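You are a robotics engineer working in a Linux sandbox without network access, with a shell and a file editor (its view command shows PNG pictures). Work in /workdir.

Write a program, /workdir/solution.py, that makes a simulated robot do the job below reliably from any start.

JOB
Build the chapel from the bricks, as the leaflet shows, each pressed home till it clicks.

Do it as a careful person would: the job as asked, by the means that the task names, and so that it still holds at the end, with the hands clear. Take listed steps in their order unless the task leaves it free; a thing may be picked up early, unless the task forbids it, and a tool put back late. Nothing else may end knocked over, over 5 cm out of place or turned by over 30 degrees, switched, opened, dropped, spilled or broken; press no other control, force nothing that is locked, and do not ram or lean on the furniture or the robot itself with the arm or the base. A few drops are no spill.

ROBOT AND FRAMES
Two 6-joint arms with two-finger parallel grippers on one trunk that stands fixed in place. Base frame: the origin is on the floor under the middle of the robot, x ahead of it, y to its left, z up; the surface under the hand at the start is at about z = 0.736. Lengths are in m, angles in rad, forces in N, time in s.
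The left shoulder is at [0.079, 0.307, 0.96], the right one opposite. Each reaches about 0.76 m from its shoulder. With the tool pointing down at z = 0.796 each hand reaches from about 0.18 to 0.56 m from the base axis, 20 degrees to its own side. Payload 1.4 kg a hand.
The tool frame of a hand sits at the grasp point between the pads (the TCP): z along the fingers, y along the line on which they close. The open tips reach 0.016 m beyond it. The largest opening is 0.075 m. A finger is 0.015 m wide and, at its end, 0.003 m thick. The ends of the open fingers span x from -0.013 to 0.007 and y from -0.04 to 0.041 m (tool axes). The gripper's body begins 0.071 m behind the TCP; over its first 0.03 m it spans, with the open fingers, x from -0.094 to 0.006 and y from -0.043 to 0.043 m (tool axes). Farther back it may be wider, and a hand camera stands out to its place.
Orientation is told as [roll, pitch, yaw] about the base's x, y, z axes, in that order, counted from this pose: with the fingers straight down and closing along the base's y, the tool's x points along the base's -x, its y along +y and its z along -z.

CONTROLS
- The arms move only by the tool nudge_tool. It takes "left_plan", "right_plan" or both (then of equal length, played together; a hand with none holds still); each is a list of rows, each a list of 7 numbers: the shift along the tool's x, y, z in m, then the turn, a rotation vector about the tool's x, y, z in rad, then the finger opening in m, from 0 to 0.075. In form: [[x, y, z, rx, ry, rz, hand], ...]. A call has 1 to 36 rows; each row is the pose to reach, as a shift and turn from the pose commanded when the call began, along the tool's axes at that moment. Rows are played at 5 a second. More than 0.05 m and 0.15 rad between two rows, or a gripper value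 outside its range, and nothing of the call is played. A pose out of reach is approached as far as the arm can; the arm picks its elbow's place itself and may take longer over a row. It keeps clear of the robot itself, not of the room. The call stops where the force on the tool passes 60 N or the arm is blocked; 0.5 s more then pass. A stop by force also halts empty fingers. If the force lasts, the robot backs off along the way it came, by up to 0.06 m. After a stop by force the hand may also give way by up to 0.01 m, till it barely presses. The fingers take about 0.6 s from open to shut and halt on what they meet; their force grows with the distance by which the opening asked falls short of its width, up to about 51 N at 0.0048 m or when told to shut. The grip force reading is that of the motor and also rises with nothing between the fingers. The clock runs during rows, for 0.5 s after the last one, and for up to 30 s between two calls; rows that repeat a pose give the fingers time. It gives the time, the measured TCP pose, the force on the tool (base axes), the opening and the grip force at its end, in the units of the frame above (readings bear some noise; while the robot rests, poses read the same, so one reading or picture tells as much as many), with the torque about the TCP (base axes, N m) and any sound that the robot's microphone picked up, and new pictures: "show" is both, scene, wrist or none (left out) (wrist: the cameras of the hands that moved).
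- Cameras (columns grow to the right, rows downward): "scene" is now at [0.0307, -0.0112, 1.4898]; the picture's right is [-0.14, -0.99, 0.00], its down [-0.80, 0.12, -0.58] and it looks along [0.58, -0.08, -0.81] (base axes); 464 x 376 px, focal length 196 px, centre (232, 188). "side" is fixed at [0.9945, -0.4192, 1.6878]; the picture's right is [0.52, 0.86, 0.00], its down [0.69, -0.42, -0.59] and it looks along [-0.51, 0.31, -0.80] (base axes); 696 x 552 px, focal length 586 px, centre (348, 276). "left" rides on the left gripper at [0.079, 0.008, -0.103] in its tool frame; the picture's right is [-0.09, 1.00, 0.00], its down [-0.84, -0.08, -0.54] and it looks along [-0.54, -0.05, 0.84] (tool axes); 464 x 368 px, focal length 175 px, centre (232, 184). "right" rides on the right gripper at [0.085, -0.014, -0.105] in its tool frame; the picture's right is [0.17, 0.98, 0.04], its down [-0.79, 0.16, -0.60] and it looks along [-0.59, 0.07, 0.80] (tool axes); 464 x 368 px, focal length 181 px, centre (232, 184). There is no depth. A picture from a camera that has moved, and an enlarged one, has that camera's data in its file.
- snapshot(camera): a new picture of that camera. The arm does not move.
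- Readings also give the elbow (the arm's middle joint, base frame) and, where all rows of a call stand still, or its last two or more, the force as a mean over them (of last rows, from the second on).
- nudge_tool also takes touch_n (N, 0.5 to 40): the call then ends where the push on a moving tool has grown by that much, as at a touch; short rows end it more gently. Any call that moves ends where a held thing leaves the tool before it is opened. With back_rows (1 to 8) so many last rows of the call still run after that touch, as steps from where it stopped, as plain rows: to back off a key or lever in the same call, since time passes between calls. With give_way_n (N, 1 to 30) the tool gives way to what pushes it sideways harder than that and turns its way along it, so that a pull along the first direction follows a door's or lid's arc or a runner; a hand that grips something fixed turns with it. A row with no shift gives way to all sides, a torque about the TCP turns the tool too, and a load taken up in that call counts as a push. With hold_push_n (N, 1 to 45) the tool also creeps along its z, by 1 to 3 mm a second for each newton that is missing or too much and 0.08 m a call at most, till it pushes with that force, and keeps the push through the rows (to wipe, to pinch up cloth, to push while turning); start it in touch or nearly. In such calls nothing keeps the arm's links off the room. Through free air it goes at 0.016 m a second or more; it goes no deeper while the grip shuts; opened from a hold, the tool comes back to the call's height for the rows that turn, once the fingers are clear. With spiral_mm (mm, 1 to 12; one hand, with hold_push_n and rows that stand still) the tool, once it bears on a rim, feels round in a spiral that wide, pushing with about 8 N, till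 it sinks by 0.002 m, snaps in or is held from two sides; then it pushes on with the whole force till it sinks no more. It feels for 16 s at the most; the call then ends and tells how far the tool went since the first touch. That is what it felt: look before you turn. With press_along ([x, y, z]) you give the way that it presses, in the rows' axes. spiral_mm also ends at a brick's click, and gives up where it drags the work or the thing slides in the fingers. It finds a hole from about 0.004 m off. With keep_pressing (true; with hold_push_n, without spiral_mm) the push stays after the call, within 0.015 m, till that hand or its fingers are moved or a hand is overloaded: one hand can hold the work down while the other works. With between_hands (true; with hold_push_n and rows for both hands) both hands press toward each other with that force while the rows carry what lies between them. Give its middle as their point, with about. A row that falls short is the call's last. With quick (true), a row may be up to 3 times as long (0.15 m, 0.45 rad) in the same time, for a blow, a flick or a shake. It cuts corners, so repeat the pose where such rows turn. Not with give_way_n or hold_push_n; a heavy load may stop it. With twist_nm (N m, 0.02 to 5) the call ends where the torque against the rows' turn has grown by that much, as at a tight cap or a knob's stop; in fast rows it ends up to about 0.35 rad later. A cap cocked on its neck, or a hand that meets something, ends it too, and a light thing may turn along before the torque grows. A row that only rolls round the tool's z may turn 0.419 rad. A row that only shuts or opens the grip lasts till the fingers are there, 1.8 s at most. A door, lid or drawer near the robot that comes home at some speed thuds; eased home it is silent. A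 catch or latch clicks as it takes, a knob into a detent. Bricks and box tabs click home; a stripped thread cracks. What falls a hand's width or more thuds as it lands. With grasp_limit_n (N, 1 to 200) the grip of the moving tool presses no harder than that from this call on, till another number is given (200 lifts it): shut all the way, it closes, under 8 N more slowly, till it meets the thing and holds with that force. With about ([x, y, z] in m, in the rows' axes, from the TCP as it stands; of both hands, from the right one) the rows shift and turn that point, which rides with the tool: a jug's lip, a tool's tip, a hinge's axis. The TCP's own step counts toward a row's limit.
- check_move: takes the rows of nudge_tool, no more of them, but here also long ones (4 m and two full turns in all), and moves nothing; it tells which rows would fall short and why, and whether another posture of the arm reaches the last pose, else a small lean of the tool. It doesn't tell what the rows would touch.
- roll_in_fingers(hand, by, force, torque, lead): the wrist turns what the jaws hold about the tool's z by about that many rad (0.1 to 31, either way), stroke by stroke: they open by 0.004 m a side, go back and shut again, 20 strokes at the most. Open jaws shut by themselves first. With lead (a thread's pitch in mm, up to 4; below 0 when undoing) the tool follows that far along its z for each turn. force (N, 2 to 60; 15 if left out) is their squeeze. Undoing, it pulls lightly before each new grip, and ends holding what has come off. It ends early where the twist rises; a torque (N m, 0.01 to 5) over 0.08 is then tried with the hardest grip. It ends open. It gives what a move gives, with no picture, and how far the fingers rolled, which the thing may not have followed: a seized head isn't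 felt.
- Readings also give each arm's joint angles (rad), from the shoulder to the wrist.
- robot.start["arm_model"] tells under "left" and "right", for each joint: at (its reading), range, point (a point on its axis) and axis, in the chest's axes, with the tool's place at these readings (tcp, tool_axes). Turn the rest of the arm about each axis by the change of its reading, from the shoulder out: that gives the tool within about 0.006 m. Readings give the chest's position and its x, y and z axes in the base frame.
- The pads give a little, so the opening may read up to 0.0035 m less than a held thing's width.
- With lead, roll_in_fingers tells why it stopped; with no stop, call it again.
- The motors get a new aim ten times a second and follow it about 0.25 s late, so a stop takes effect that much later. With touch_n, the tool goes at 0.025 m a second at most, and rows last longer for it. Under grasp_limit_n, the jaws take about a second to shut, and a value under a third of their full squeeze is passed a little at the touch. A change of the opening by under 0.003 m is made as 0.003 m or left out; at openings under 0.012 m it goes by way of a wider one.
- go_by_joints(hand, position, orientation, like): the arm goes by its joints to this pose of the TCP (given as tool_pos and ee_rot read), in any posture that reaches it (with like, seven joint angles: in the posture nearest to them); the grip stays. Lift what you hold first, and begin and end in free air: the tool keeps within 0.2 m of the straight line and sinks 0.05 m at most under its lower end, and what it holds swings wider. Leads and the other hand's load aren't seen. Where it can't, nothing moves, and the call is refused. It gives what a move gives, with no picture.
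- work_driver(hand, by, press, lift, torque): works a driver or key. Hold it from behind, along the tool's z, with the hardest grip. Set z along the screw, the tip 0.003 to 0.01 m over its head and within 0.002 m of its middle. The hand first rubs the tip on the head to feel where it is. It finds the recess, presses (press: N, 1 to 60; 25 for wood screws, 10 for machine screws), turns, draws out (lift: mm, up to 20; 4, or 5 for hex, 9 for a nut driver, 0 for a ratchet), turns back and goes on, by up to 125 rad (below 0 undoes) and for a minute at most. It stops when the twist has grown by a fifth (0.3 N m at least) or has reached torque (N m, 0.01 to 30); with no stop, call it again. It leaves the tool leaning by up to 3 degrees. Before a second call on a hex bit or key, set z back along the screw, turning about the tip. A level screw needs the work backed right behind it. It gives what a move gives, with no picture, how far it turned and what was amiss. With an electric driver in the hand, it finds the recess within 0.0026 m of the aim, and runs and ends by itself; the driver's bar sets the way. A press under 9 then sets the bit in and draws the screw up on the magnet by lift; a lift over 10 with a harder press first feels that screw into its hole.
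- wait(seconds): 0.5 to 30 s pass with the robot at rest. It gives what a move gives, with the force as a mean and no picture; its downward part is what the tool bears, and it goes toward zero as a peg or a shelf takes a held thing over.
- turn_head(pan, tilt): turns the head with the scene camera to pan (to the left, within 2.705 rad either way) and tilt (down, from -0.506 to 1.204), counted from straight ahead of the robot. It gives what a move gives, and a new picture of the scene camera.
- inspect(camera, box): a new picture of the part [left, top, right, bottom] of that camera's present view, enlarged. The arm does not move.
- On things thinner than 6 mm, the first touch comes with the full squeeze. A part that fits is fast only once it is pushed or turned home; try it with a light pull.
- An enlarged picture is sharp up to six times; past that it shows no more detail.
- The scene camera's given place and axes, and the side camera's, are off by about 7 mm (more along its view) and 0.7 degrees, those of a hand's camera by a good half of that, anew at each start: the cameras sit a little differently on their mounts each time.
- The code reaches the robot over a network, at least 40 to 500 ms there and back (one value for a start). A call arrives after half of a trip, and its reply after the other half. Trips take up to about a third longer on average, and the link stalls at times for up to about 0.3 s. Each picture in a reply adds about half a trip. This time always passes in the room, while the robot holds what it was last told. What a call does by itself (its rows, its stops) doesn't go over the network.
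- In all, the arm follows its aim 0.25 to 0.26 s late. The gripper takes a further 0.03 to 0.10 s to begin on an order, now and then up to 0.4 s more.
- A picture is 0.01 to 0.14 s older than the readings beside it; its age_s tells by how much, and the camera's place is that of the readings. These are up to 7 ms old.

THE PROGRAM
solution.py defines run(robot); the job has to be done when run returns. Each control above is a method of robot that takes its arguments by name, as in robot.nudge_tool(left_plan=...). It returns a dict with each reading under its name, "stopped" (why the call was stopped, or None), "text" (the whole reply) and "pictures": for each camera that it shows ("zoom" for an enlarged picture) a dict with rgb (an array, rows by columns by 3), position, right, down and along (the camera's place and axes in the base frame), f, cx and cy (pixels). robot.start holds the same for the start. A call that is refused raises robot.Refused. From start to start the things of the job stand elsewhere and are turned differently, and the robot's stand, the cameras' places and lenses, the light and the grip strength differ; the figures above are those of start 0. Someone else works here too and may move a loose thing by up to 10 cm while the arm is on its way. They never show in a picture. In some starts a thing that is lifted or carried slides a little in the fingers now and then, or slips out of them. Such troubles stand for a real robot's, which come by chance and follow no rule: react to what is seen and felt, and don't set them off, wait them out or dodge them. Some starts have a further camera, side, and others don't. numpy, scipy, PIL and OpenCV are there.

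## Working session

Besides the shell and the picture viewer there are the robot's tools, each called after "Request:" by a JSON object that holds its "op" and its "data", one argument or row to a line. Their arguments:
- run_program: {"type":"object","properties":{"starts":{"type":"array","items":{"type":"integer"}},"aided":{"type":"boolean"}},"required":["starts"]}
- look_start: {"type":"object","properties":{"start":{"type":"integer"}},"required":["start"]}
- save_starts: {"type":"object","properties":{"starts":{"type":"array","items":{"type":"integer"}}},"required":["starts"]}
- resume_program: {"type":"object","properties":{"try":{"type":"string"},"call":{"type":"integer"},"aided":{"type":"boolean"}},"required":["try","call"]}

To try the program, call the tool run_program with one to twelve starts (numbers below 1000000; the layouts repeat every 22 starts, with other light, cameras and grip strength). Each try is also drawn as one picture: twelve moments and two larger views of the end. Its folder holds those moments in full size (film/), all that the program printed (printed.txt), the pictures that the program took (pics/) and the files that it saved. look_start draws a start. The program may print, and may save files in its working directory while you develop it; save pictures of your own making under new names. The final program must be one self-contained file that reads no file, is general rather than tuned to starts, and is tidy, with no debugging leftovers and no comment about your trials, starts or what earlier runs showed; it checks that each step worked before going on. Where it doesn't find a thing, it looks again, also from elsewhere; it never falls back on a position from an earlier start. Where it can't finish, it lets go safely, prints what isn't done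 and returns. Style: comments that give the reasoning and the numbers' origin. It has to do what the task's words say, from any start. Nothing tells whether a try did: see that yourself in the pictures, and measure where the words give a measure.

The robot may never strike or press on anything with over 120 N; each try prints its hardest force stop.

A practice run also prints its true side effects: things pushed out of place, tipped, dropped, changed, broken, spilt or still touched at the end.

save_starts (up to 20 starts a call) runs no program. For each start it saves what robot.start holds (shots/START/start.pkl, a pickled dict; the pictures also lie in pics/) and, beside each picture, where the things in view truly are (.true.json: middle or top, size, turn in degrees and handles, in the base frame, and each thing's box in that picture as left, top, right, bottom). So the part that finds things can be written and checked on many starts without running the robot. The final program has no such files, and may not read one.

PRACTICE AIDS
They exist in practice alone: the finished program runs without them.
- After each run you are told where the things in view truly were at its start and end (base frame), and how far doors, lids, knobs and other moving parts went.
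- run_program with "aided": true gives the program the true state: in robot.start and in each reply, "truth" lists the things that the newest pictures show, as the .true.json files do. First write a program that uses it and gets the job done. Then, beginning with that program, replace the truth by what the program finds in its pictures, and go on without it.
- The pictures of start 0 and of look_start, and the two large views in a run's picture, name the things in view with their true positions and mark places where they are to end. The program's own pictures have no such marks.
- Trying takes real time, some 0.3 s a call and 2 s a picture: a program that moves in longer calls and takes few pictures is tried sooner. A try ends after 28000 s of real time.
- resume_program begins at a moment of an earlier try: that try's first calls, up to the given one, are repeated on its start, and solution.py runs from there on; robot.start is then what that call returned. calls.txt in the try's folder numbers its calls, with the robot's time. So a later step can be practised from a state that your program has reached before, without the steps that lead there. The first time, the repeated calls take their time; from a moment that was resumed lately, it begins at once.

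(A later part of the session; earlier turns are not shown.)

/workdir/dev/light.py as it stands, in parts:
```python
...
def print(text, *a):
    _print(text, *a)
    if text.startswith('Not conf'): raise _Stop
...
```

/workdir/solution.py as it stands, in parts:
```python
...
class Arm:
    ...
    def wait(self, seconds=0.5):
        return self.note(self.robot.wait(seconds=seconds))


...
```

```bash
cd /workdir && cat src/f_hand.py
```

```text
# ---------------------------------------------------------------- taking and setting down

class Mishap(Exception):
    """Something is not as planned. The builder then looks at the table again and plans anew."""


class Impasse(Mishap):
    """No move is left to try."""


class Hand(Arm):
    """An arm with what it holds, and its moves about the room."""

    def __init__(self, robot, name, room):
        super().__init__(robot, name, room)
        self.piece = self.grasp = None
        self.held = None       # the held piece's pose in the camera's frame
        self.measured = None   # that pose, and how well it fitted, when it was last measured in full
        self.failed = []       # the tool's poses in grasps that have gone wrong lately
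        # Out to the side, where the arm hides nothing from the head and is out of the other one's way.
        self.home = hand_pose((0.13, self.side * 0.62, 0.99), self.side * 1.35, 0.3)

    def parts_of(self, piece):
        """The piece and all that is joined to it, as (shape, pose in the piece's frame)."""
        if piece.slot is None:
            return [(piece.shape, np.eye(4))]
        return [(shape, inverse(piece.slot) @ slot) for shape, slot in chapel_parts(self.room.built)]

    def check(self):
        """Raises if the last call ended early or the fingers have lost their piece."""
        if self.piece and self.width < self.grasp.width - 0.007:
            piece, self.piece = self.piece, None
            piece.lost = True
            raise Mishap(f'the {piece.name} slipped out of the {self.name} hand')
        if self.aim is None:
            raise Mishap(f'the {self.name} arm stopped short: {self.reply["stopped"]}')

    def travel(self, goal, opening=None):
        hand = hand_balls(self, max(self.width, opening or 0))
        if self.piece:
            points = np.vstack([underside(self.piece.shape), np.pad(self.piece.shape.corners, ((0, 0), (0, 1)))])
            hand = np.vstack([hand, carried(self.mount @ self.held, points)])
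        route = find_route(self, goal, hand, self.room.boxes([self.piece]))
        if route is None:
            raise Mishap(f'the {self.name} arm finds no clear way')
        self.follow(route, opening)
        self.check()

    def is_parked(self):
        return norm(self.tool[:3, 3] - self.home[:3, 3]) < 0.07

    def park(self):
        if not self.is_parked():
            self.travel(self.home)

    def rise(self, by=LOOK_HEIGHT):
        self.glide(shifted(self.tool, UP * by))

    def get_bearings(self):
        """Learns the arm's errors from two looks at the base plate, with the hand well above the table."""
        plate, parts = self.room.plate.frame, chapel_parts(self.room.built)
        outward = self.outward(plate[:3, 3])
        for swing in (0, -0.5 * self.side):
            heading = np.arctan2(outward[1], outward[0]) + swing
            tools = (hand_pose(plate[:3, 3] + UP * 0.13 - outward * back, heading, lean)
                     for back in (0.06, 0.03, 0, 0.1, 0.14, 0.18, 0.22, 0.26, 0.3, 0.34) for lean in (UPRIGHT, 0))
            tool = next((tool for tool in tools
                         if self.radius(tool[:3, 3]) < 0.46 and fits(self, tool, WIDEST, self.room.boxes(), 0.02)), None)
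            if tool is None:
                continue
            self.travel(tool, WIDEST)
            self.wait()
            if not self.knows_fingers:
                self.knows_fingers = self.find_own_fingers()
            view = self.look(plate[:3, 3], 0.09 + 0.12 * norm(plate[:3, 3] - self.camera[:3, 3]))
            seen, quality = locate_widely(view, parts, inverse(self.camera) @ plate, self.blinds())
            log('bearings', self.name, self.knows_fingers, quality, six(inverse(plate) @ self.camera @ seen)); shot(view, 'cal', (parts, seen, self.blinds()))  #D
            if quality > 0.7:
                self.learn(seen, plate, (0.004, 0.004, 0.002, 0.006, 0.006, 0.01))
        if not (self.sightings and self.knows_fingers):
            raise Mishap(f'the {self.name} camera does not make out the base plate and the fingers')

    def scenery(self, without=None):
        """The known things on the table, as (solid, pose in the camera's frame, colour)."""
        room, back = self.room, inverse(self.camera)
        pieces = [piece for piece in room.loose + [room.plate] if piece not in (self.piece, without)]
        built = CHAPEL[:room.built] if room.plate in pieces else ()
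        return ([(piece.shape, back @ piece.frame, piece.colour) for piece in pieces]
                + [(shape, back @ room.plate.frame @ slot, colour) for shape, colour, slot in built])

    def search(self, point, swing, sorts):
        """Looks at a point, heading outward but for swing. Lists what it sees of these sorts, as (quality, piece)."""
        heading, boxes, finds = np.arctan2(*self.outward(point)[1::-1]) + swing, self.room.boxes(), []
        tools = (hand_pose(apply(flat(*point, heading), (-back, 0, up)), heading, lean)
                 for back in (0, 0.04, 0.08, 0.12, 0.16, -0.04) for up in (0.08, 0.12, 0.16) for lean in (0, UPRIGHT))
        for tool in islice((tool for tool in tools if fits(self, tool, WIDEST, boxes, 0.025)), 1):
            self.travel(tool, WIDEST)
            view = self.look(point, 0.12)
            keep(dict(view=dict(view.__dict__), camera=self.camera, sorts=[(k.name, c) for k, c in sorts], known=[(s.name, f, c) for s, f, c in self.scenery()] + [(1 if s is FINGERS[1] else -1, f, None) for s, f, _ in self.blinds()]), 'seek')  #D
            for kind, colour in sorts:
                seen = find_strayed(view, self.camera, TABLE, kind, colour, self.scenery(), self.blinds())
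                log('  search', self.name, swing, colour, kind.name, seen and (seen.quality, seen.worth, six(inverse(self.room.plate.frame) @ seen.frame)))  #D
                if seen and cv2.pointPolygonTest(self.room.outline, seen.frame[:2, 3].tolist(), False) > 0:
                    finds.append((seen.quality, strayed_piece(kind, colour, seen.frame)))
        return finds

    def sight(self, piece, radius, learn=False):
        """Finds a piece within radius of where it is thought to be."""
        view = self.look(apply(piece.frame, piece.shape.middle), piece.shape.radius + radius + 0.012)
        parts, guess, tipping = self.parts_of(piece), inverse(self.camera) @ piece.frame, 0.06 if piece.perched else 0.02
        eye, spread, blinds = inverse(guess)[:3, 3], (0.008, 0.008, 0.004, tipping, tipping, 0.1), self.blinds()
        if piece in self.room.loose:
            blinds += [(solid, frame, -0.003) for solid, frame, _ in self.scenery(piece) if solid.top > 0.012]
        if radius > 0.008:
            seen, quality = (locate_on_studs if piece is self.room.plate else locate)(
                view, parts, guess, radius, spread, blinds=blinds, turns=(-0.1, 0, 0.1), lifts=(-0.006, 0, 0.006))
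        elif eye[2] > 0.5 * norm(eye):
            seen, quality = locate(view, parts, guess, radius, spread, blinds=blinds, keep=2)
        else:   # seen flatter than 30 degrees, a piece shows too little of its top to tell its distance
            seen, quality = track(view, parts, guess, radius, blinds)
        log('  sight', piece.name, quality, six(inverse(piece.frame) @ self.camera @ seen)); shot(view, 'sight', (parts, seen, blinds))  #D
        # The less a match agrees with what was expected, the better it has to be.
        near = norm(np.cross(seen[:3, 3], guess[:3, 3])) < 0.004 * norm(eye)
        if quality < (0.85 if tilt_of(inverse(guess) @ seen) > 0.15 else 0.5 if radius <= 0.008 else 0.62 if near else 0.68):
            piece.lost = True
            raise Mishap(f'the {piece.name} is not where it was seen')
        if learn and piece.surveyed:
            self.learn(seen, piece.frame, (0.004, 0.004, 0.002, 0.015, 0.015, 0.04))
        piece.perched = piece.perched or tilt_of(self.camera @ seen) > 0.15 and piece in self.room.loose
        piece.frame, piece.surveyed = self.camera @ seen if piece.perched else levelled(self.camera @ seen), False

    def look_at_held(self):
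        return self.look(apply(self.camera @ self.held, self.piece.shape.middle), self.piece.shape.radius + 0.015)

    def measure_held(self, view):
        """Measures how the piece sits in the fingers. It can only slide in the pads' plane and turn in it."""
        pads, blinds = inverse(self.mount) @ pose(TIP / 2), self.blinds()
        own = inverse(pads) @ self.held
        parts = [(shape, own @ frame) for shape, frame in self.parts_of(self.piece)]

        def support(fit):
            return view.support(seen_edges(parts, fit[0], 0.0012, blinds), fit[0])

        best = locate(view, parts, pads, 0.003, (0.002, 0.002, 0.002, 0.003, 0.006, 0.003), blinds=blinds, keep=1)
        if best[1] < 0.8:
            turns = (-0.06, 0, 0.06) if self.piece is self.room.plate else (0,)   # round studs can roll between the pads
            slid = max((locate(view, parts, pads @ pose(turn=(0, tip, 0)), 0.008, (0.005, 0.002, 0.005, 0.003, 0.1, 0.003),
                               turns, blinds=blinds) for tip in np.linspace(-0.36, 0.36, 7)), key=support)
            if slid[1] > best[1] + 0.05 and support(slid) > support(best):
                best = slid
        log('  held', best[1], six(inverse(pads) @ best[0])); shot(view, 'held', (parts, best[0], blinds))  #D
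        if best[1] < 0.55:
            raise Mishap(f'the {self.piece.name} is not seen in the fingers')
        self.held = best[0] @ own
        self.measured = self.held, best[1]

    def has_slid(self, view, blinds=()):
        """Follows the piece's outline, which is steadier than measuring anew, and tells if that is not enough."""
        self.held, quality = track(view, self.parts_of(self.piece), self.held, 0.0016, self.blinds() + list(blinds))
        self.qh = quality  #D
        return norm((self.held - self.measured[0])[:3, 3]) > 0.0007 or quality < 0.75 * self.measured[1]

    def see_held(self):
        view = self.look_at_held()
        if self.has_slid(view):
            log('  SLID', self.qh, self.measured[1], six(inverse(self.measured[0]) @ self.held))  #D
            self.held = self.measured[0]
            self.measure_held(view)

    def settle_on(self, piece, hand, lengthwise, sideways):
        """Comes to the pose hand, given in the piece's frame, to within these bounds.

        It tries 7 mm higher up, which is clear of any studs, and only then goes on down.
        """
        trim = UP * 0.007
        for attempt in range(10):
            self.ease_onto(shifted(piece.frame @ hand, trim))
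            self.check()
            self.sight(piece, 0.006)
            miss = apply(self.tool, TIP) - apply(piece.frame @ hand, TIP)
            trim = trim - (miss - UP * 0.007) * max(0.6 / (attempt + 1), 0.3)
            across = miss @ self.tool[:3, 1]
            along = norm((miss - across * self.tool[:3, 1])[:2])
            log('  miss', along * 1000, across * 1000, miss[2] * 1000)  #D
            if along < lengthwise and abs(across) < sideways and miss[2] > 0:
                self.sink(miss[2])
                return self.check()
        raise Mishap(f'the {self.name} hand does not settle on the {piece.name}')

    @contextmanager
    def trying(self, piece, grasp):
        """Notes an approach that goes wrong, so that the next plan is another one."""
        try:
            yield
        except Mishap:
            self.failed.append(piece.frame @ grasp.hand)
            raise

    def take(self, piece, grasp):
        """Picks a piece up. False if a close look shows that it has to be held some other way."""
        log('take', self.name, piece.name, piece.frame[:2, 3] * 1000, 'lean', np.degrees(grasp.lean), 't', self.reply['t'])  #D
        lengthwise = (0.0015 if piece.shape in (BASE, TILE) else 0.002 if piece.shape not in RESTS else
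                      0.003 if grasp.lean == UPRIGHT else 0.005)
        with self.trying(piece, grasp):
            self.travel(shifted(piece.frame @ grasp.hand, UP * LOOK_HEIGHT), grasp.opening)
            self.sight(piece, 0.02, learn=True)
            if not can_take(self, piece.frame, grasp, self.room.boxes([piece])):
                return False
            self.settle_on(piece, grasp.hand, lengthwise, 0.2 * (grasp.opening - grasp.width) + 0.0005)
        off = inverse(self.tool) @ piece.frame @ grasp.hand
        self.grip(0)
        self.piece, self.grasp = piece, grasp
        # Shutting squares the piece up between the pads.
        self.held = inverse(self.mount) @ pose(off[:3, 3] * (1, 0, 1), turn_of(off) * (0, 1, 0)) @ inverse(grasp.hand)
        self.measured = self.held, 1
        log('  width', self.width * 1000, six(off))  #D
        self.check()
        self.rise()
        self.check()
        self.measure_held(self.look_at_held())
        if grasp.turned:
            piece.shape, self.grasp = grasp.turned
            self.held = self.held @ grasp.hand @ inverse(self.grasp.hand)
            self.measured = self.held, self.measured[1]
        return True

    def rake(self, piece, hand, stroke):
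        """Draws a piece over the table with the shut fingertips on its top; the pads grip better than the table."""
        log('rake', self.name, piece.name, piece.frame[:2, 3] * 1000, stroke * 1000, 't', self.reply['t'])  #D
        self.travel(shifted(piece.frame @ hand, UP * 0.025), 0)
        self.sight(piece, 0.02, learn=True)
        tool, path = self.tool_at(self.joints_near(piece.frame @ hand)), []
        for share in np.linspace(0, 1, 5):
            joints = self.joints_near(shifted(tool, stroke * share))
            # 2.5 N is more than the joints' friction can take away at full stretch.
            path.append(joints + self.pushing(-2.5 * UP, apply(tool, TIP) + stroke * share, joints))
        self.follow([self.joints_near(shifted(tool, UP * 0.012)), self.joints_for(tool)] + path[:1], pace=0.03)
        shot(self.look(apply(self.tool, TIP), .05), 'rake'); log('  touch', apply(inverse(piece.frame) @ self.tool, TIP) * 1000, apply(hand, TIP) * 1000)  #D
        self.follow(path, pace=0.05)
        shot(self.look(apply(self.tool, TIP), .05), 'rake')  #D
        piece.frame = shifted(piece.frame, (self.tool[:3, 3] - tool[:3, 3]) * (1, 1, 0))
        self.rise(0.03)
        self.check()
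        self.sight(piece, 0.02)

    def bear_down(self, point, forces):
        """Presses straight down at a point with these forces, one a row. The big joints' friction is added."""
        leads = [self.pushing(-force * UP, point, self.joints) for force in forces]
        self.play([self.joints + lead + self.lag(np.sign(lead)) * (0, 1, 1, 0, 0, 0) for lead in leads])

    def press(self, point, force):
        """Presses for a second, and goes back to a light touch in the same call.

        An arm that is left pressing hard may drop its aim without telling. The next rows, which count
        from that aim, would then fling it upward.
        """
        self.bear_down(point, TOUCH + (force - TOUCH) * np.array([0.4, 0.7, 0.9, 1, 1, 1, 1, 1, 0.6, 0.25, 0]))

    def ease_off(self, point):
        self.bear_down(point, np.multiply((1, 0.5, 0.1, 0), TOUCH) if self.aim is not None else (0,))

    def press_on_top(self, piece, grasp, forces):
        """Presses on a built piece with the shut fingertips, till no click is due. They pass on no twist."""
        with self.trying(piece, grasp):
            self.grip(0)
            self.travel(shifted(piece.frame @ grasp.hand, UP * 0.025))
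            self.sight(piece, 0.008)
            self.settle_on(piece, grasp.hand, 0.002, 0.0015)
        point = apply(piece.frame @ grasp.hand, TIP)
        self.bear_down(point, np.multiply((0.1, 0.6, 1, 1), TOUCH))
        for force in forces:
            self.press(point, force)
            log('  top', force, self.reply[self.name + '_wrist_force'], self.room.clicks_due, apply(inverse(piece.frame) @ self.tool, TIP) * 1000); shot(self.look(apply(self.tool, TIP), .05), 'top')  #D
            if not self.room.clicks_due or self.aim is None:
                break
        self.ease_off(point)
        self.rise()

    def bringing(self, frame):
        """The tool's pose that brings the held piece to frame."""
        return frame @ inverse(self.mount @ self.held)

    def release(self, opening):
        self.piece = None
        self.play([self.joints] * 3, opening)
        self.rise()
        self.check()

    def clutter(self, frame):
        """The length of sharp edges, but for those of known things, where the held piece is to come down."""
        shape, back = self.piece.shape, inverse(self.camera)
        view = self.look(frame[:3, 3], shape.radius + 0.02)
        scale = view.f / apply(back, frame[:3, 3])[2]
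        spot = grown(silhouettes(view, [(shape, back @ frame)]), round(0.004 * scale))
        load = [(part, self.held @ slot) for part, slot in self.parts_of(self.piece)]
        hidden = silhouettes(view, self.scenery() + self.blinds() + load)
        fine, coarse = (np.hypot(*view.slopes(blur)).max(axis=2) for blur in (0.8, 2.5))
        steep = (fine > 0.25) & (fine > 0.7 * coarse)   # a shadow's soft edge reads higher the more it is blurred
        shot(view, 'spot', ([(shape, np.eye(4))], back @ frame, []))  #D
        return (steep & spot & ~grown(hidden, round(0.006 * scale))).sum() / 3 / scale   # such an edge is 3 pixels wide

    def let_down(self):
        """Sets the held piece on a free spot without looking."""
        frame = self.room.spot_for(self)
        if frame is not None:
            self.travel(self.bringing(shifted(frame, UP * LOOK_HEIGHT)))
            self.glide(self.bringing(frame))
            self.release(self.grasp.opening)

    def set_down(self, frame, just_surveyed=False):
        piece = self.piece
        log('set down', piece.name, frame[:2, 3] * 1000)  #D
        self.travel(self.bringing(shifted(frame, UP * LOOK_HEIGHT)))
        with suppress(Mishap):   # a piece that sits oddly in the fingers has to be put down all the same
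            self.see_held()
        if not just_surveyed and self.clutter(frame) > 0.03:
            raise Mishap(f'something lies where the {piece.name} was to be set down')
        # Aiming 4 mm low makes sure that the piece stands before it is let go; the soft arm then presses with some 2 N.
        self.glide(self.bringing(shifted(frame, -UP * 0.004)))
        self.check()
        piece.frame, piece.perched = levelled(self.camera @ self.held), False
        self.release(self.grasp.opening)
        self.sight(piece, 0.01)
```

```bash
cd /workdir && cat src/d_arm.py
```

```text
# ---------------------------------------------------------------- the arms

# The links as robot.start["arm_model"] gives them. Both arms are counted here with the right one's signs.
SIDES = {'left': 1, 'right': -1}
SHOULDER, SHOULDER_OUT = np.array([0.06, 0.3, 0.96]), 0.02
UPPER_ARM, FOREARM, WRIST_LINK = 0.264, np.array([-0.06, 0, 0.245]), 0.074
WRIST_TO_TCP = np.array([0.044, 0, 0.1663])
JOINT_LOW = np.array([-2.58, -1.54, 0.3, -1.536, 0.035, -2.06])   # the elbow is straight at 0.24
JOINT_HIGH = np.array([2.58, 2.06, 3.05, 1.536, 3.107, 2.06])
FINGERS_DOWN = np.diag([-1.0, 1.0, -1.0])
# Leaning the hand by this much puts the grasp point under the wrist, so a press does not bend the wrist.
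UPRIGHT = np.arctan2(WRIST_TO_TCP[0], WRIST_TO_TCP[2])
WIDEST = 0.075


def chain(side, joints):
    """The tool's pose at these joint angles, and each joint's axis as a point and a direction."""
    turn, shoulder, elbow, pitch, sway, roll = joints
    links = (((SHOULDER[0], side * SHOULDER[1], SHOULDER[2]), (0, 0, 1), turn),
             ((SHOULDER_OUT, 0, 0), (0, 1, 0), shoulder),
             ((0, 0, UPPER_ARM), (0, 1, 0), elbow),
             (FOREARM, (0, 1, 0), pitch - np.pi),
             ((0, 0, -WRIST_LINK), (-1, 0, 0), sway - np.pi / 2),
             ((0, 0, 0), (0, 0, -1), roll))
    frame, axes = np.eye(4), []
    for place, axis, angle in links:
        frame = frame @ pose(place, np.multiply(axis, angle))
        axes.append((frame[:3, 3], frame[:3, :3] @ axis))
    return frame @ pose(turn=FINGERS_DOWN) @ pose(WRIST_TO_TCP), axes


def solve(side, tool):
    """The joint angles for a tool pose, and how much farther the arm could stretch (below 0: too far)."""
    wrist = apply(tool, -WRIST_TO_TCP) - SHOULDER * (1, side, 1)
    turn = np.arctan2(wrist[1], wrist[0])
    hand = flat(0, 0, 0, -turn)[:3, :3] @ tool[:3, :3] @ FINGERS_DOWN
    pitch = np.arctan2(hand[0, 2], hand[2, 2])
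    out = np.hypot(wrist[0], wrist[1]) - SHOULDER_OUT + WRIST_LINK * np.sin(pitch)
    up = wrist[2] + WRIST_LINK * np.cos(pitch)
    fore = norm(FOREARM)
    bend = np.arccos(np.clip((out ** 2 + up ** 2 - UPPER_ARM ** 2 - fore ** 2) / (2 * UPPER_ARM * fore), -1, 1))
    shoulder = np.arctan2(out, up) - np.arctan2(fore * np.sin(bend), UPPER_ARM + fore * np.cos(bend))
    elbow = bend - np.arctan2(FOREARM[0], FOREARM[2])
    joints = (turn, shoulder, elbow, pitch - shoulder - elbow + np.pi,
              np.pi / 2 + np.arcsin(np.clip(hand[1, 2], -1, 1)), -np.arctan2(hand[1, 0], hand[1, 1]))
    return np.array(joints), UPPER_ARM + fore - np.hypot(out, up)


def jacobian(axes, point):
    """How a point that rides with the tool shifts and turns, per joint."""
    return np.array([np.concatenate([np.cross(axis, point - at), axis]) for at, axis in axes]).T


# A finger's outline as the hand's camera shows it, in tool axes with y counted from the pad: from the
# root of the slanted far edge round the tip to the root of the straight near edge.
FINGER_OUTLINE = np.array([(-35.8, 0, -30), (-16.6, 0, 1.6), (-1.6, 0, 17.6), (5.5, 1.7, 16), (6, 2.8, 14.5),
                           (5.9, 7.6, -12.2), (6, 12.8, -25)]) / 1000
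FINGER_BODY = np.array([(0, 0, 16), (6, 0, 16), (6, 3, 16), (0, 3, 16), (-16.6, 0, 1.6), (-54, 0, -60),
                        (6, 0, -60), (6, 27, -60), (-54, 27, -60)]) / 1000
FINGERS = {side: Solid(FINGER_BODY * (1, side, 1)) for side in (-1, 1)}
TIP = np.array([0.003, 0, 0.016])   # midway between the fingers' very ends


def finger_edges(opening):
    """Edge samples of both fingers' outlines; the fingers are darker than anything behind them."""
    rows = []
    for side in (-1, 1):
        corners = (FINGER_OUTLINE + (0, opening / 2, 0)) * (1, side, 1)
        for a, b in zip(corners, corners[1:]):
            count = max(3, int(norm(b - a) / 0.001))
            rows += [(*(a + (b - a) * (k + 0.5) / count), *(b - a) / norm(b - a), -side, 1) for k in range(count)]
    return np.array(rows)


class Arm:
    """One arm: where its tool truly is, what its camera sees, and moves that allow for the joints' friction."""

    # Friction keeps each joint this far (rad) behind its aim, by the way it runs; refined from the readings.
    USUAL_LAGS = {-1: np.array([8, 32, 19, 18, 17, 15]) / 1000, 1: np.array([8, 26, 18, 18, 17, 15]) / 1000}
    # A joint has to run at least this far for its lag to be the same every time.
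    RUN_UP = np.array([0.012, 0.025, 0.025, 0.025, 0.025, 0.025])
    LIFTING = np.array([0, 1, 1, 1, 0, 0], bool)   # the joints that move the tool straight up and down
    STIFFNESS = np.array([80.0, 80.0, 80.0, 10.0, 10.0, 10.0])   # N m per rad

    def __init__(self, robot, name, room):
        self.robot, self.name, self.side, self.room = robot, name, SIDES[name], room
        self.forget()
        self.lags = {way: lags.copy() for way, lags in self.USUAL_LAGS.items()}
        self.aim = None            # the joint angles last commanded; None after a call that ended early
        self.opening = WIDEST
        self.note(robot.start)
        self.lens = robot.start['pictures'][name]
        self.mount = self.told_mount = inverse(chain(self.side, self.joints)[0]) @ View(self.lens).frame
        self.knows_fingers = False

    def forget(self):
        self.error = np.zeros(9)   # the six joints' zero errors and the shoulder's shift
        self.sightings = []

    def listen(self, reply):
        """A brick clicks as it goes home and pops as it comes loose."""
        heard = reply.get('heard') or ''
        if heard: log('    heard', repr(heard))  #D
        self.room.clicks_due = max(self.room.clicks_due + heard.count('pop') - heard.count('click'), 0)

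    def note(self, reply):
        self.reply = reply
        self.listen(reply)
        turn = Rotation.from_euler('xyz', reply[self.name + '_ee_rot']).as_matrix() @ FINGERS_DOWN
        self.joints = solve(self.side, pose(reply[self.name + '_tool_pos'], turn))[0]
        self.width = reply[self.name + '_width']
        if reply.get('stopped'):   # that resets the aims of both arms
            for arm in self.room.arms:
                arm.aim = None
        return reply

    def tool_at(self, joints):
        return shifted(chain(self.side, joints + self.error[:6])[0], self.error[6:])

    @property
    def tool(self):
        return self.tool_at(self.joints)

    @property
    def camera(self):
        return self.tool @ self.mount

    def joints_for(self, tool):
        return solve(self.side, shifted(tool, -self.error[6:]))[0] - self.error[:6]

    def radius(self, points):
        """How far points are from the upright axis that the arm turns about."""
        return norm(points[..., :2] - SHOULDER[:2] * (1, self.side) - self.error[6:8])

    def outward(self, points):
        away = (points - SHOULDER * (1, self.side, 1) - self.error[6:]) * (1, 1, 0)
        return away / norm(away)[..., None]

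    def reaches(self, tool, spare=0.004):
        """Whether the pose is in reach, with room in every joint for the lag and the run-up."""
        joints, slack = solve(self.side, shifted(tool, -self.error[6:]))
        joints = joints - self.error[:6]
        return slack > spare and (joints > JOINT_LOW + 0.08).all() and (joints < JOINT_HIGH - 0.08).all()

    def joints_near(self, tool, inward=0.0):
        """Joint angles for a pose, drawn toward the arm's axis by inward or as far as it takes to reach it."""
        for _ in range(20):
            joints, slack = solve(self.side, shifted(tool, -self.error[6:] - inward * self.outward(tool[:3, 3])))
            if slack > 0.002:
                break
            inward += 0.0025 - slack
        return np.clip(joints - self.error[:6], JOINT_LOW + 0.05, JOINT_HIGH - 0.05)

    # ------------------------------------------------------------ seeing

    def look(self, point, reach):
        """An enlarged picture that shows at least reach on every side of a point in the room."""
        lens, point = self.lens, apply(inverse(self.camera), point)
        size = np.array(lens['rgb'].shape[1::-1], float)
        depth = max(point[2], 0.03)
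        half = size / 2 * np.clip(reach / depth * lens['f'] / (size[1] / 2), 1 / 5.5, 1)
        middle = np.clip(lens['f'] * point[:2] / depth + (lens['cx'], lens['cy']), half, size - half)
        box = np.concatenate([middle - half, middle + half]).tolist()
        for _ in range(3):   # after a fast move the arm creeps on for a while, and a picture is older than its pose
            view = View(self.robot.inspect(camera=self.name, box=box)['pictures']['zoom'])
            crept = norm(view.frame[:3, 3] - (chain(self.side, self.joints)[0] @ self.told_mount)[:3, 3])
            if crept > .0008: log('    crept', crept * 1000)  #D
            self.joints = solve(self.side, view.frame @ inverse(self.told_mount))[0]
            if crept < 0.002:
                break
        return view

    def blinds(self, opening=None):
        """The fingers as things that hide others, in the camera's frame."""
        half = (self.width if opening is None else opening) / 2
        return [(FINGERS[side], inverse(self.mount) @ pose((0, side * half, 0)), 0.001) for side in (-1, 1)]

    def find_own_fingers(self):
        """Fits the open fingers' outline, which tells how the camera truly sits on its bracket."""
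        view, rows = self.look(self.tool[:3, 3], 0.046), finger_edges(self.width)
        told, tries = inverse(self.told_mount), []
        for lift in (-0.006, 0, 0.006):
            frame = shifted(told, lift * told[:3, 3] / norm(told[:3, 3]))
            scores = view.slide(rows, frame, 30, 2)
            shift = np.array(np.unravel_index(scores.argmax(), scores.shape))[::-1] - 30
            frame = shifted(frame, np.append(shift * 2 * frame[2, 3] / view.f, 0))
            frame = view.refine(rows, frame, [0.004] * 3 + [0.007] * 3, prior=told)
            tries.append((view.quality(rows, frame), frame))
        quality, frame = max(tries, key=lambda attempt: attempt[0])
        if quality > 0.75:
            self.mount = inverse(frame)
        return quality > 0.75

    def learn(self, seen, known, doubt):
        """Refits the arm's errors to one more sighting: a pose in the camera's frame that is known in the room.

        doubt holds the uncertainty of the known pose: three shifts and three turns, in the room's axes.
        """
        self.sightings.append((self.joints, self.mount @ seen, known, np.array(doubt)))
        usual = np.array([0.02, 0.025, 0.025, 0.04, 0.04, 0.05, 0.02, 0.02, 0.015])
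        for _ in range(3):
            matrix, vector = np.diag(usual ** -2), -self.error / usual ** 2
            for joints, relative, truth, spread in self.sightings[-60:]:
                tool, axes = chain(self.side, joints + self.error[:6])
                placed = tool @ relative
                miss = np.concatenate([truth[:3, 3] - placed[:3, 3] - self.error[6:], turn_of(truth @ inverse(placed))])
                rates = np.hstack([jacobian(axes, placed[:3, 3]), np.eye(6, 3)])
                weight = spread ** -2 / (1 + (miss / spread / 4) ** 2)
                matrix, vector = matrix + rates.T @ (rates * weight[:, None]), vector + rates.T @ (weight * miss)
            self.error = self.error + np.linalg.solve(matrix, vector)

    # ------------------------------------------------------------ moving

    def jump(self, joints):
        """Commands an absolute pose, after which the aim is known again."""
        tool = chain(self.side, joints)[0]
        angles = Rotation.from_matrix(tool[:3, :3] @ FINGERS_DOWN).as_euler('xyz')
        self.note(self.robot.go_by_joints(hand=self.name, position=tool[:3, 3].tolist(), orientation=angles.tolist()))
        self.aim = None if self.reply['stopped'] else np.array(joints, float)

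    def present_aim(self):
        if self.aim is None:
            with suppress(self.robot.Refused):
                self.jump(self.joints)
        self.aim = self.joints if self.aim is None else self.aim
        return self.aim

    def play(self, path, opening=None):
        """Commands a path of joint angles, one row each or more where a step is too long for a row."""
        if opening is not None:
            self.opening = float(np.clip(opening, 0, WIDEST))
        steps = [(self.present_aim(), chain(self.side, self.aim)[0])]
        for joints in np.clip(path, JOINT_LOW, JOINT_HIGH):
            start, count = steps[-1][0], 1
            while True:
                between = [start + (joints - start) * (k + 1) / count for k in range(count)]
                frames = [steps[-1][1]] + [chain(self.side, angles)[0] for angles in between]
                moves = [inverse(a) @ b for a, b in zip(frames, frames[1:])]
                excess = max(max(norm(move[:3, 3]) / 0.047, norm(turn_of(move)) / 0.13) for move in moves)
                if excess <= 1:
                    break
                count = max(count + 1, int(count * excess))
            steps += zip(between, frames[1:])
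        while len(steps) > 1:
            rows, back = [], inverse(steps[0][1])
            for _, frame in steps[1:37]:
                turn = turn_of(back @ frame)
                if norm(turn) > 1.6:   # beyond this, rotation vectors differ by more than the turns between them
                    break
                rows.append([*(back @ frame)[:3, 3].tolist(), *turn.tolist(), self.opening])
            steps = steps[len(rows):]
            self.note(self.robot.nudge_tool(**{self.name + '_plan': rows}))
            self.aim = steps[0][0]
            if self.reply['stopped'] or 'out of reach' in self.reply['text']:
                self.aim = None
                break
        return self.reply

    def lag(self, way):
        return way * np.where(way > 0, self.lags[1], self.lags[-1])

    def descent(self, landing, back, ways=1, moving=True):
        """Aims that lift the tool and bring it down to the joint angles landing from the offset back.

        Each joint ends by running steadily one way, so it trails its aim by the same angle each time, which
        is added to the aims. That repeats to within a millimetre, where small corrections in place would
        stick and jump. The sideways joints take their run-up first, in the directions ways; those that
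        are not in moving keep their aims in the middle of their play, so friction holds them.
        Also returns each joint's run.
        """
        drop = (landing - self.joints_near(shifted(self.tool_at(landing), back))) * self.LIFTING
        across = ways * self.RUN_UP * (moving & ~self.LIFTING)
        drop_lag, across_lag = self.lag(np.sign(drop)), self.lag(np.sign(across))
        raised = landing - drop + self.lag(-np.sign(drop))
        aims = [np.where(self.LIFTING, raised, self.joints)] * 2
        if across.any():
            aims += [raised - across + self.lag(-np.sign(across))] * 2
            aims += [raised - across * share + across_lag for share in (0.6, 0.3)]
        aims += [landing - drop * share + drop_lag - across * rest + across_lag
                 for share, rest in ((1, 0.1), (0.75, 0), (0.5, 0), (0.25, 0))]
        return aims, drop + across

    def ease_onto(self, tool):
        """Comes down to a pose in free air, and learns the lags from where the joints stop."""
        landing = self.joints_near(tool)
        aims, run = self.descent(landing, UP * 0.016)
        way = np.sign(run)
        self.play(aims + [landing - run * self.LIFTING * share + self.lag(way) for share in (0.1, 0, 0)])
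        if self.aim is not None:
            trailing = (self.aim - self.joints) * way
            trace(kind='lag', arm=self.name, joints=self.joints, trailing=trailing, run=run, lag=self.lag(way) * way, tool=self.tool)  #D
            for sign, lags in self.lags.items():
                # A joint that is far off its usual lag has been held up by something else than friction.
                telling = (run * sign > 0.01) & (np.abs(trailing / self.USUAL_LAGS[sign] - 1) < 0.6)
                lags += 0.3 * (trailing - lags) * telling

    def sink(self, by):
        """Goes on down after ease_onto. No joint turns round, so the lags stay as they are."""
        drop = (self.joints_near(shifted(self.tool, -UP * by)) - self.joints) * self.LIFTING
        self.play([self.aim + drop * share for share in (0.3, 0.6, 0.85, 1, 1)])

    def follow(self, path, opening=None, pace=1.0):
        """Runs straight, in joint angles, to each point of path, with every running joint's aim leading by its lag.

        The row that takes up the slack before each leg also keeps the trailing arm from cutting the corner.
        pace is the most that a joint turns in a row.
        """
        aims, start = [], self.joints
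        for end in path:
            lead = self.lag(np.sign(end - start) * (np.abs(end - start) > 0.003))
            if lead.any():
                aims += list(np.linspace(start, end, 2 + int(np.abs(end - start).max() / pace)) + lead)
                start = end
        return self.play(aims + aims[-1:] * 2 or [start], opening)

    def glide(self, tool, opening=None):
        """Goes gently and straight to a pose nearby."""
        return self.follow([self.joints_near(tool)], opening, 0.05)

    def pushing(self, force, point, joints):
        """How far the joints' aims have to lead for the hand to push with force at a point in the room."""
        axes = chain(self.side, joints + self.error[:6])[1]
        return jacobian(axes, point - self.error[6:])[:3].T @ force / self.STIFFNESS

    def grip(self, opening):
        self.play([self.present_aim()] * 3, opening)

    def wait(self, seconds=0.5):
        return self.note(self.robot.wait(seconds=seconds))
```

```bash
cd /workdir && cat runs/075_start130/printed.txt | head -8; cut -c1-200 runs/075_start130/calls.txt | sed -n 40,90p; cat dev/pc.py dev/pick.py
```

```text
Looking again: the green base plate slipped out of the right hand
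Looking again: the base plate is not in sight
Looking again: the base plate is not in sight
Looking again: the base plate is not in sight
Looking again: the base plate is not in sight
Looking again: the base plate is not in sight
Looking again: the base plate is not in sight
Looking again: the base plate is not in sight
40 64.6 s inspect
41 82.9 s nudge_tool
42 86.0 s nudge_tool
43 87.8 s nudge_tool
44 88.0 s inspect
45 91.5 s nudge_tool
46 91.7 s inspect
47 93.6 s nudge_tool
48 95.3 s nudge_tool
49 97.3 s nudge_tool
50 97.5 s inspect
51 101.0 s nudge_tool
52 103.3 s nudge_tool
53 103.5 s inspect
54 103.8 s inspect
55 106.0 s nudge_tool
56 107.3 s nudge_tool
57 109.5 s nudge_tool
58 109.7 s inspect
59 112.8 s nudge_tool
60 113.0 s inspect
61 116.9 s nudge_tool
62 117.1 s inspect
63 120.9 s nudge_tool
64 121.1 s inspect
65 124.8 s nudge_tool
66 125.0 s inspect
67 126.9 s nudge_tool
68 128.6 s nudge_tool
69 130.5 s nudge_tool
70 130.9 s inspect
71 133.0 s nudge_tool
72 133.2 s inspect
73 133.6 s inspect
74 135.9 s nudge_tool
75 136.8 s go_by_joints
76 138.8 s nudge_tool
77 143.7 s nudge_tool
78 144.9 s turn_head
79 145.2 s inspect
80 145.6 s inspect
81 145.9 s inspect
82 146.2 s inspect
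83 146.5 s inspect
84 146.8 s inspect
85 147.1 s inspect
86 147.4 s inspect
87 149.3 s turn_head
88 149.6 s inspect
89 149.9 s inspect
90 150.2 s inspect
import sys,glob,cv2,numpy as np
run='/workdir/runs/'+sys.argv[1]; a,b=int(sys.argv[2]),int(sys.argv[3]); s=float(sys.argv[4]) if sys.argv[4:] else .5
calls=[l.split() for l in open(run+'/calls.txt') if 'inspect' in l]
zs=sorted(glob.glob(run+'/pics/*_zoom.png'),key=lambda f:int(f.split('/')[-1].split('_')[0]))
ims=[]
for c,z in zip(calls,zs):
    if a<=int(c[0])<=b:
        i=cv2.resize(cv2.imread(z),(int(464*s),int(368*s)),interpolation=cv2.INTER_AREA); cv2.putText(i,c[0]+' '+c[1],(3,12),0,.45,(0,255,255)); ims.append(i)
n=int(1400//ims[0].shape[1]); ims+=[0*ims[0]]*(-len(ims)%n if len(ims)>n else 0)
cv2.imwrite('/workdir/tmp/a.png',np.vstack([np.hstack(ims[i:i+n]) for i in range(0,len(ims),n)]))
import sys,glob,cv2,numpy as np
run='/workdir/runs/'+sys.argv[1]; s=float(sys.argv[2]); want=[int(a) for a in sys.argv[3:]]
calls=[l.split() for l in open(run+'/calls.txt') if 'inspect' in l]
zs=sorted(glob.glob(run+'/pics/*_zoom.png'),key=lambda f:int(f.split('/')[-1].split('_')[0]))
ims=[]
for c,z in zip(calls,zs):
    if int(c[0]) in want:
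        i=cv2.resize(cv2.imread(z),(int(464*s),int(368*s)),interpolation=cv2.INTER_AREA); cv2.putText(i,c[0]+' '+c[1],(3,12),0,.45,(0,255,255)); ims.append(i)
n=int(1400//ims[0].shape[1]); ims+=[0*ims[0]]*(-len(ims)%n if len(ims)>n else 0)
cv2.imwrite('/workdir/tmp/a.png',np.vstack([np.hstack(ims[i:i+n]) for i in range(0,len(ims),n)]))
```

```bash
cd /workdir && python3 dev/pc.py 075_start130 58 74 0.7
```

```text
(no output)
```

View /workdir/tmp/a.png

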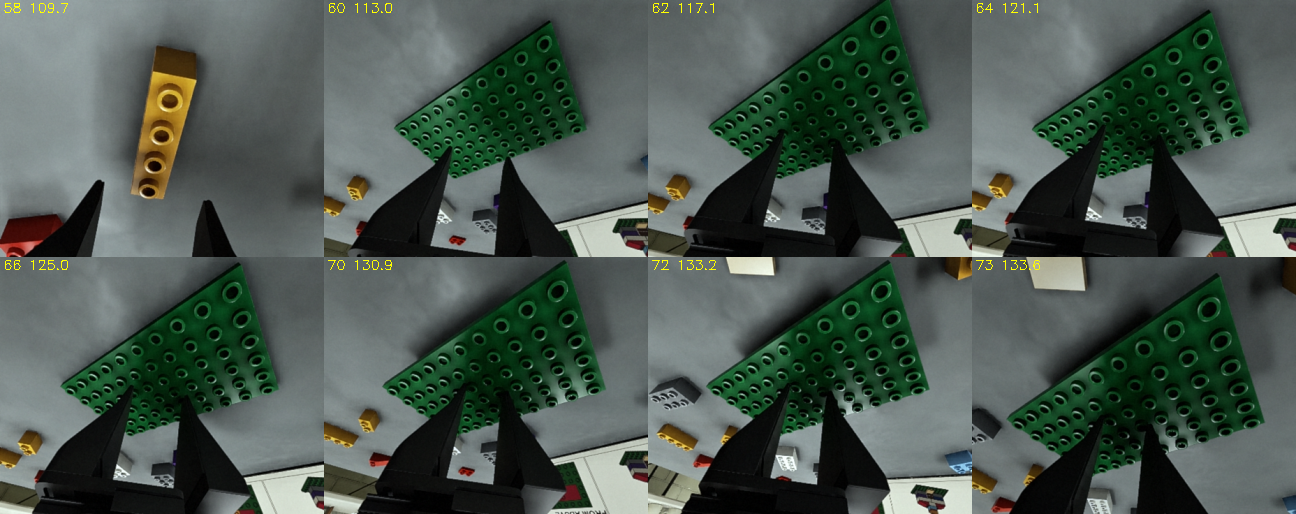

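```bash
cd /workdir && cat dev/probe.py; cat > dev/probe2.py <<'EOF'
import cv2, numpy as np
def run(robot):
    r = robot.start
    print({k: r.get(k) for k in ('t', 'stopped', 'heard', 'right_width', 'right_finger_force', 'right_tool_pos', 'right_wrist_force')})
    ims = []
    for i in range(2):
        ims.append(robot.inspect(camera='right', box=[116, 92, 348, 276])['pictures']['zoom']['rgb'])
        r = robot.wait(seconds=1)
        print({k: r.get(k) for k in ('t', 'stopped', 'heard', 'right_width', 'right_finger_force', 'right_tool_pos', 'right_wrist_force')})
    cv2.imwrite('probe.png', np.hstack(ims)[:, :, ::-1])
EOF
cp dev/probe2.py solution.py
```

```text
def run(robot):
    s = robot.start
    print('heard:', s.get('heard'), s['t'], s.get('stopped'), s['right_wrist_force'], s['left_wrist_force'])
```

Request:
{"op": "resume_program", "data": {
  "try": "075_start130",
  "call": 74
}}

```text
start 130: the program ran to its end; ended at 140 s after 4 calls; force stops 0; side effects: chapel is still touched; picture: runs/076_start130/film.png
truly, at the start (base frame, m): green base plate middle [0.453, -0.031, 0.749], turned 74.0 degrees; beige two-by-two building tile middle [0.234, -0.022, 0.747], turned 145.0 degrees; brown two-by-two brick middle [0.559, 0.144, 0.755], turned 20.0 degrees; grey two-by-three brick middle [0.282, -0.219, 0.755], turned 78.0 degrees; grey two-by-three brick middle [0.584, -0.179, 0.755], turned -24.0 degrees; blue two-by-three brick middle [0.732, 0.321, 0.755], turned 98.0 degrees; brown two-by-two brick middle [0.627, 0.189, 0.755], turned -36.0 degrees; purple two-by-three brick middle [0.571, -0.109, 0.755], turned -12.0 degrees; white two-by-four brick middle [0.439, 0.163, 0.755], turned -23.0 degrees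; white two-by-four brick middle [0.497, -0.206, 0.755], turned 149.0 degrees; red two-by-three sloped brick middle [0.446, -0.415, 0.755], turned 15.0 degrees; white two-by-two brick middle [0.512, -0.343, 0.755], turned -132.0 degrees; red two-by-three sloped brick middle [0.522, -0.458, 0.755], turned 7.0 degrees; light blue two-by-two brick middle [0.613, 0.067, 0.755], turned -75.0 degrees; red two-by-two building plate middle [0.614, -0.32, 0.749], turned 15.0 degrees; yellow one-by-two brick middle [0.385, -0.243, 0.755], turned -67.0 degrees
truly, at the end (base frame, m): green base plate middle [0.325, -0.038, 0.749], turned 90.0 degrees; beige two-by-two building tile middle [0.234, -0.022, 0.747], turned 145.0 degrees; brown two-by-two brick middle [0.559, 0.144, 0.755], turned 20.0 degrees; grey two-by-three brick middle [0.282, -0.219, 0.755], turned 78.0 degrees; grey two-by-three brick middle [0.584, -0.179, 0.755], turned -24.0 degrees; blue two-by-three brick middle [0.732, 0.321, 0.755], turned 98.0 degrees; brown two-by-two brick middle [0.627, 0.189, 0.755], turned -36.0 degrees; purple two-by-three brick middle [0.571, -0.109, 0.755], turned -12.0 degrees; white two-by-four brick middle [0.439, 0.163, 0.755], turned -23.0 degrees; white two-by-four brick middle [0.497, -0.206, 0.755], turned 149.0 degrees; red two-by-three sloped brick middle [0.446, -0.415, 0.755], turned 15.0 degrees; white two-by-two brick middle [0.512, -0.343, 0.755], turned -132.0 degrees; red two-by-three sloped brick middle [0.522, -0.458, 0.755], turned 7.0 degrees; light blue two-by-two brick middle [0.613, 0.067, 0.755], turned -75.0 degrees; red two-by-two building plate middle [0.614, -0.32, 0.749], turned 15.0 degrees; yellow one-by-two brick middle [0.385, -0.243,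 0.755], turned -67.0 degrees
{'t': 135.9, 'stopped': 'stopped in row 6 (right hand): the held thing left the tool; the commanded pose is now the measured one', 'heard': None, 'right_width': 0.0083, 'right_finger_force': 58.7, 'right_tool_pos': [0.3327, -0.0294, 0.7698], 'right_wrist_force': [0.3, -0.7, 6.1]}
{'t': 137.9, 'stopped': None, 'heard': None, 'right_width': 0.0083, 'right_finger_force': 59.0, 'right_tool_pos': [0.3327, -0.0294, 0.7698], 'right_wrist_force': [-0.2, 0.2, 3.9]}
{'t': 139.9, 'stopped': None, 'heard': None, 'right_width': 0.0083, 'right_finger_force': 59.1, 'right_tool_pos': [0.3327, -0.0294, 0.7698], 'right_wrist_force': [-0.2, 1.3, 3.2]}
```

Request:
{"op": "resume_program", "data": {
  "try": "075_start130",
  "call": 76
}}

```text
start 130: the program ran to its end; ended at 143 s after 4 calls; force stops 0; side effects: chapel is still touched; picture: runs/077_start130/film.png
truly, at the start (base frame, m): green base plate middle [0.453, -0.031, 0.749], turned 74.0 degrees; beige two-by-two building tile middle [0.234, -0.022, 0.747], turned 145.0 degrees; brown two-by-two brick middle [0.559, 0.144, 0.755], turned 20.0 degrees; grey two-by-three brick middle [0.282, -0.219, 0.755], turned 78.0 degrees; grey two-by-three brick middle [0.584, -0.179, 0.755], turned -24.0 degrees; blue two-by-three brick middle [0.732, 0.321, 0.755], turned 98.0 degrees; brown two-by-two brick middle [0.627, 0.189, 0.755], turned -36.0 degrees; purple two-by-three brick middle [0.571, -0.109, 0.755], turned -12.0 degrees; white two-by-four brick middle [0.439, 0.163, 0.755], turned -23.0 degrees; white two-by-four brick middle [0.497, -0.206, 0.755], turned 149.0 degrees; red two-by-three sloped brick middle [0.446, -0.415, 0.755], turned 15.0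 degrees; white two-by-two brick middle [0.512, -0.343, 0.755], turned -132.0 degrees; red two-by-three sloped brick middle [0.522, -0.458, 0.755], turned 7.0 degrees; light blue two-by-two brick middle [0.613, 0.067, 0.755], turned -75.0 degrees; red two-by-two building plate middle [0.614, -0.32, 0.749], turned 15.0 degrees; yellow one-by-two brick middle [0.385, -0.243, 0.755], turned -67.0 degrees
truly, at the end (base frame, m): green base plate middle [0.324, -0.04, 0.789], turned 90.0 degrees; beige two-by-two building tile middle [0.234, -0.022, 0.747], turned 145.0 degrees; brown two-by-two brick middle [0.559, 0.144, 0.755], turned 20.0 degrees; grey two-by-three brick middle [0.282, -0.219, 0.755], turned 78.0 degrees; grey two-by-three brick middle [0.584, -0.179, 0.755], turned -24.0 degrees; blue two-by-three brick middle [0.732, 0.321, 0.755], turned 98.0 degrees; brown two-by-two brick middle [0.627, 0.189, 0.755], turned -36.0 degrees; purple two-by-three brick middle [0.571, -0.109, 0.755], turned -12.0 degrees; white two-by-four brick middle [0.439, 0.163, 0.755], turned -23.0 degrees; white two-by-four brick middle [0.497, -0.206, 0.755], turned 149.0 degrees; red two-by-three sloped brick middle [0.446, -0.415, 0.755], turned 15.0 degrees; white two-by-two brick middle [0.512, -0.343, 0.755], turned -132.0 degrees; red two-by-three sloped brick middle [0.522, -0.458, 0.755], turned 7.0 degrees; light blue two-by-two brick middle [0.613, 0.067, 0.755], turned -75.0 degrees; red two-by-two building plate middle [0.614, -0.32, 0.749], turned 15.0 degrees; yellow one-by-two brick middle [0.385, -0.243, 0.755], turned -67.0 degrees
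{'t': 138.8, 'stopped': None, 'heard': None, 'right_width': 0.0083, 'right_finger_force': 58.7, 'right_tool_pos': [0.3313, -0.0307, 0.8106], 'right_wrist_force': [0.0, 0.2, -1.2]}
{'t': 140.8, 'stopped': None, 'heard': None, 'right_width': 0.0083, 'right_finger_force': 59.0, 'right_tool_pos': [0.3312, -0.0307, 0.8107], 'right_wrist_force': [0.1, 0.4, -1.4]}
{'t': 142.9, 'stopped': None, 'heard': None, 'right_width': 0.0083, 'right_finger_force': 59.1, 'right_tool_pos': [0.3312, -0.0307, 0.8107], 'right_wrist_force': [0.3, 1.3, -1.2]}
```

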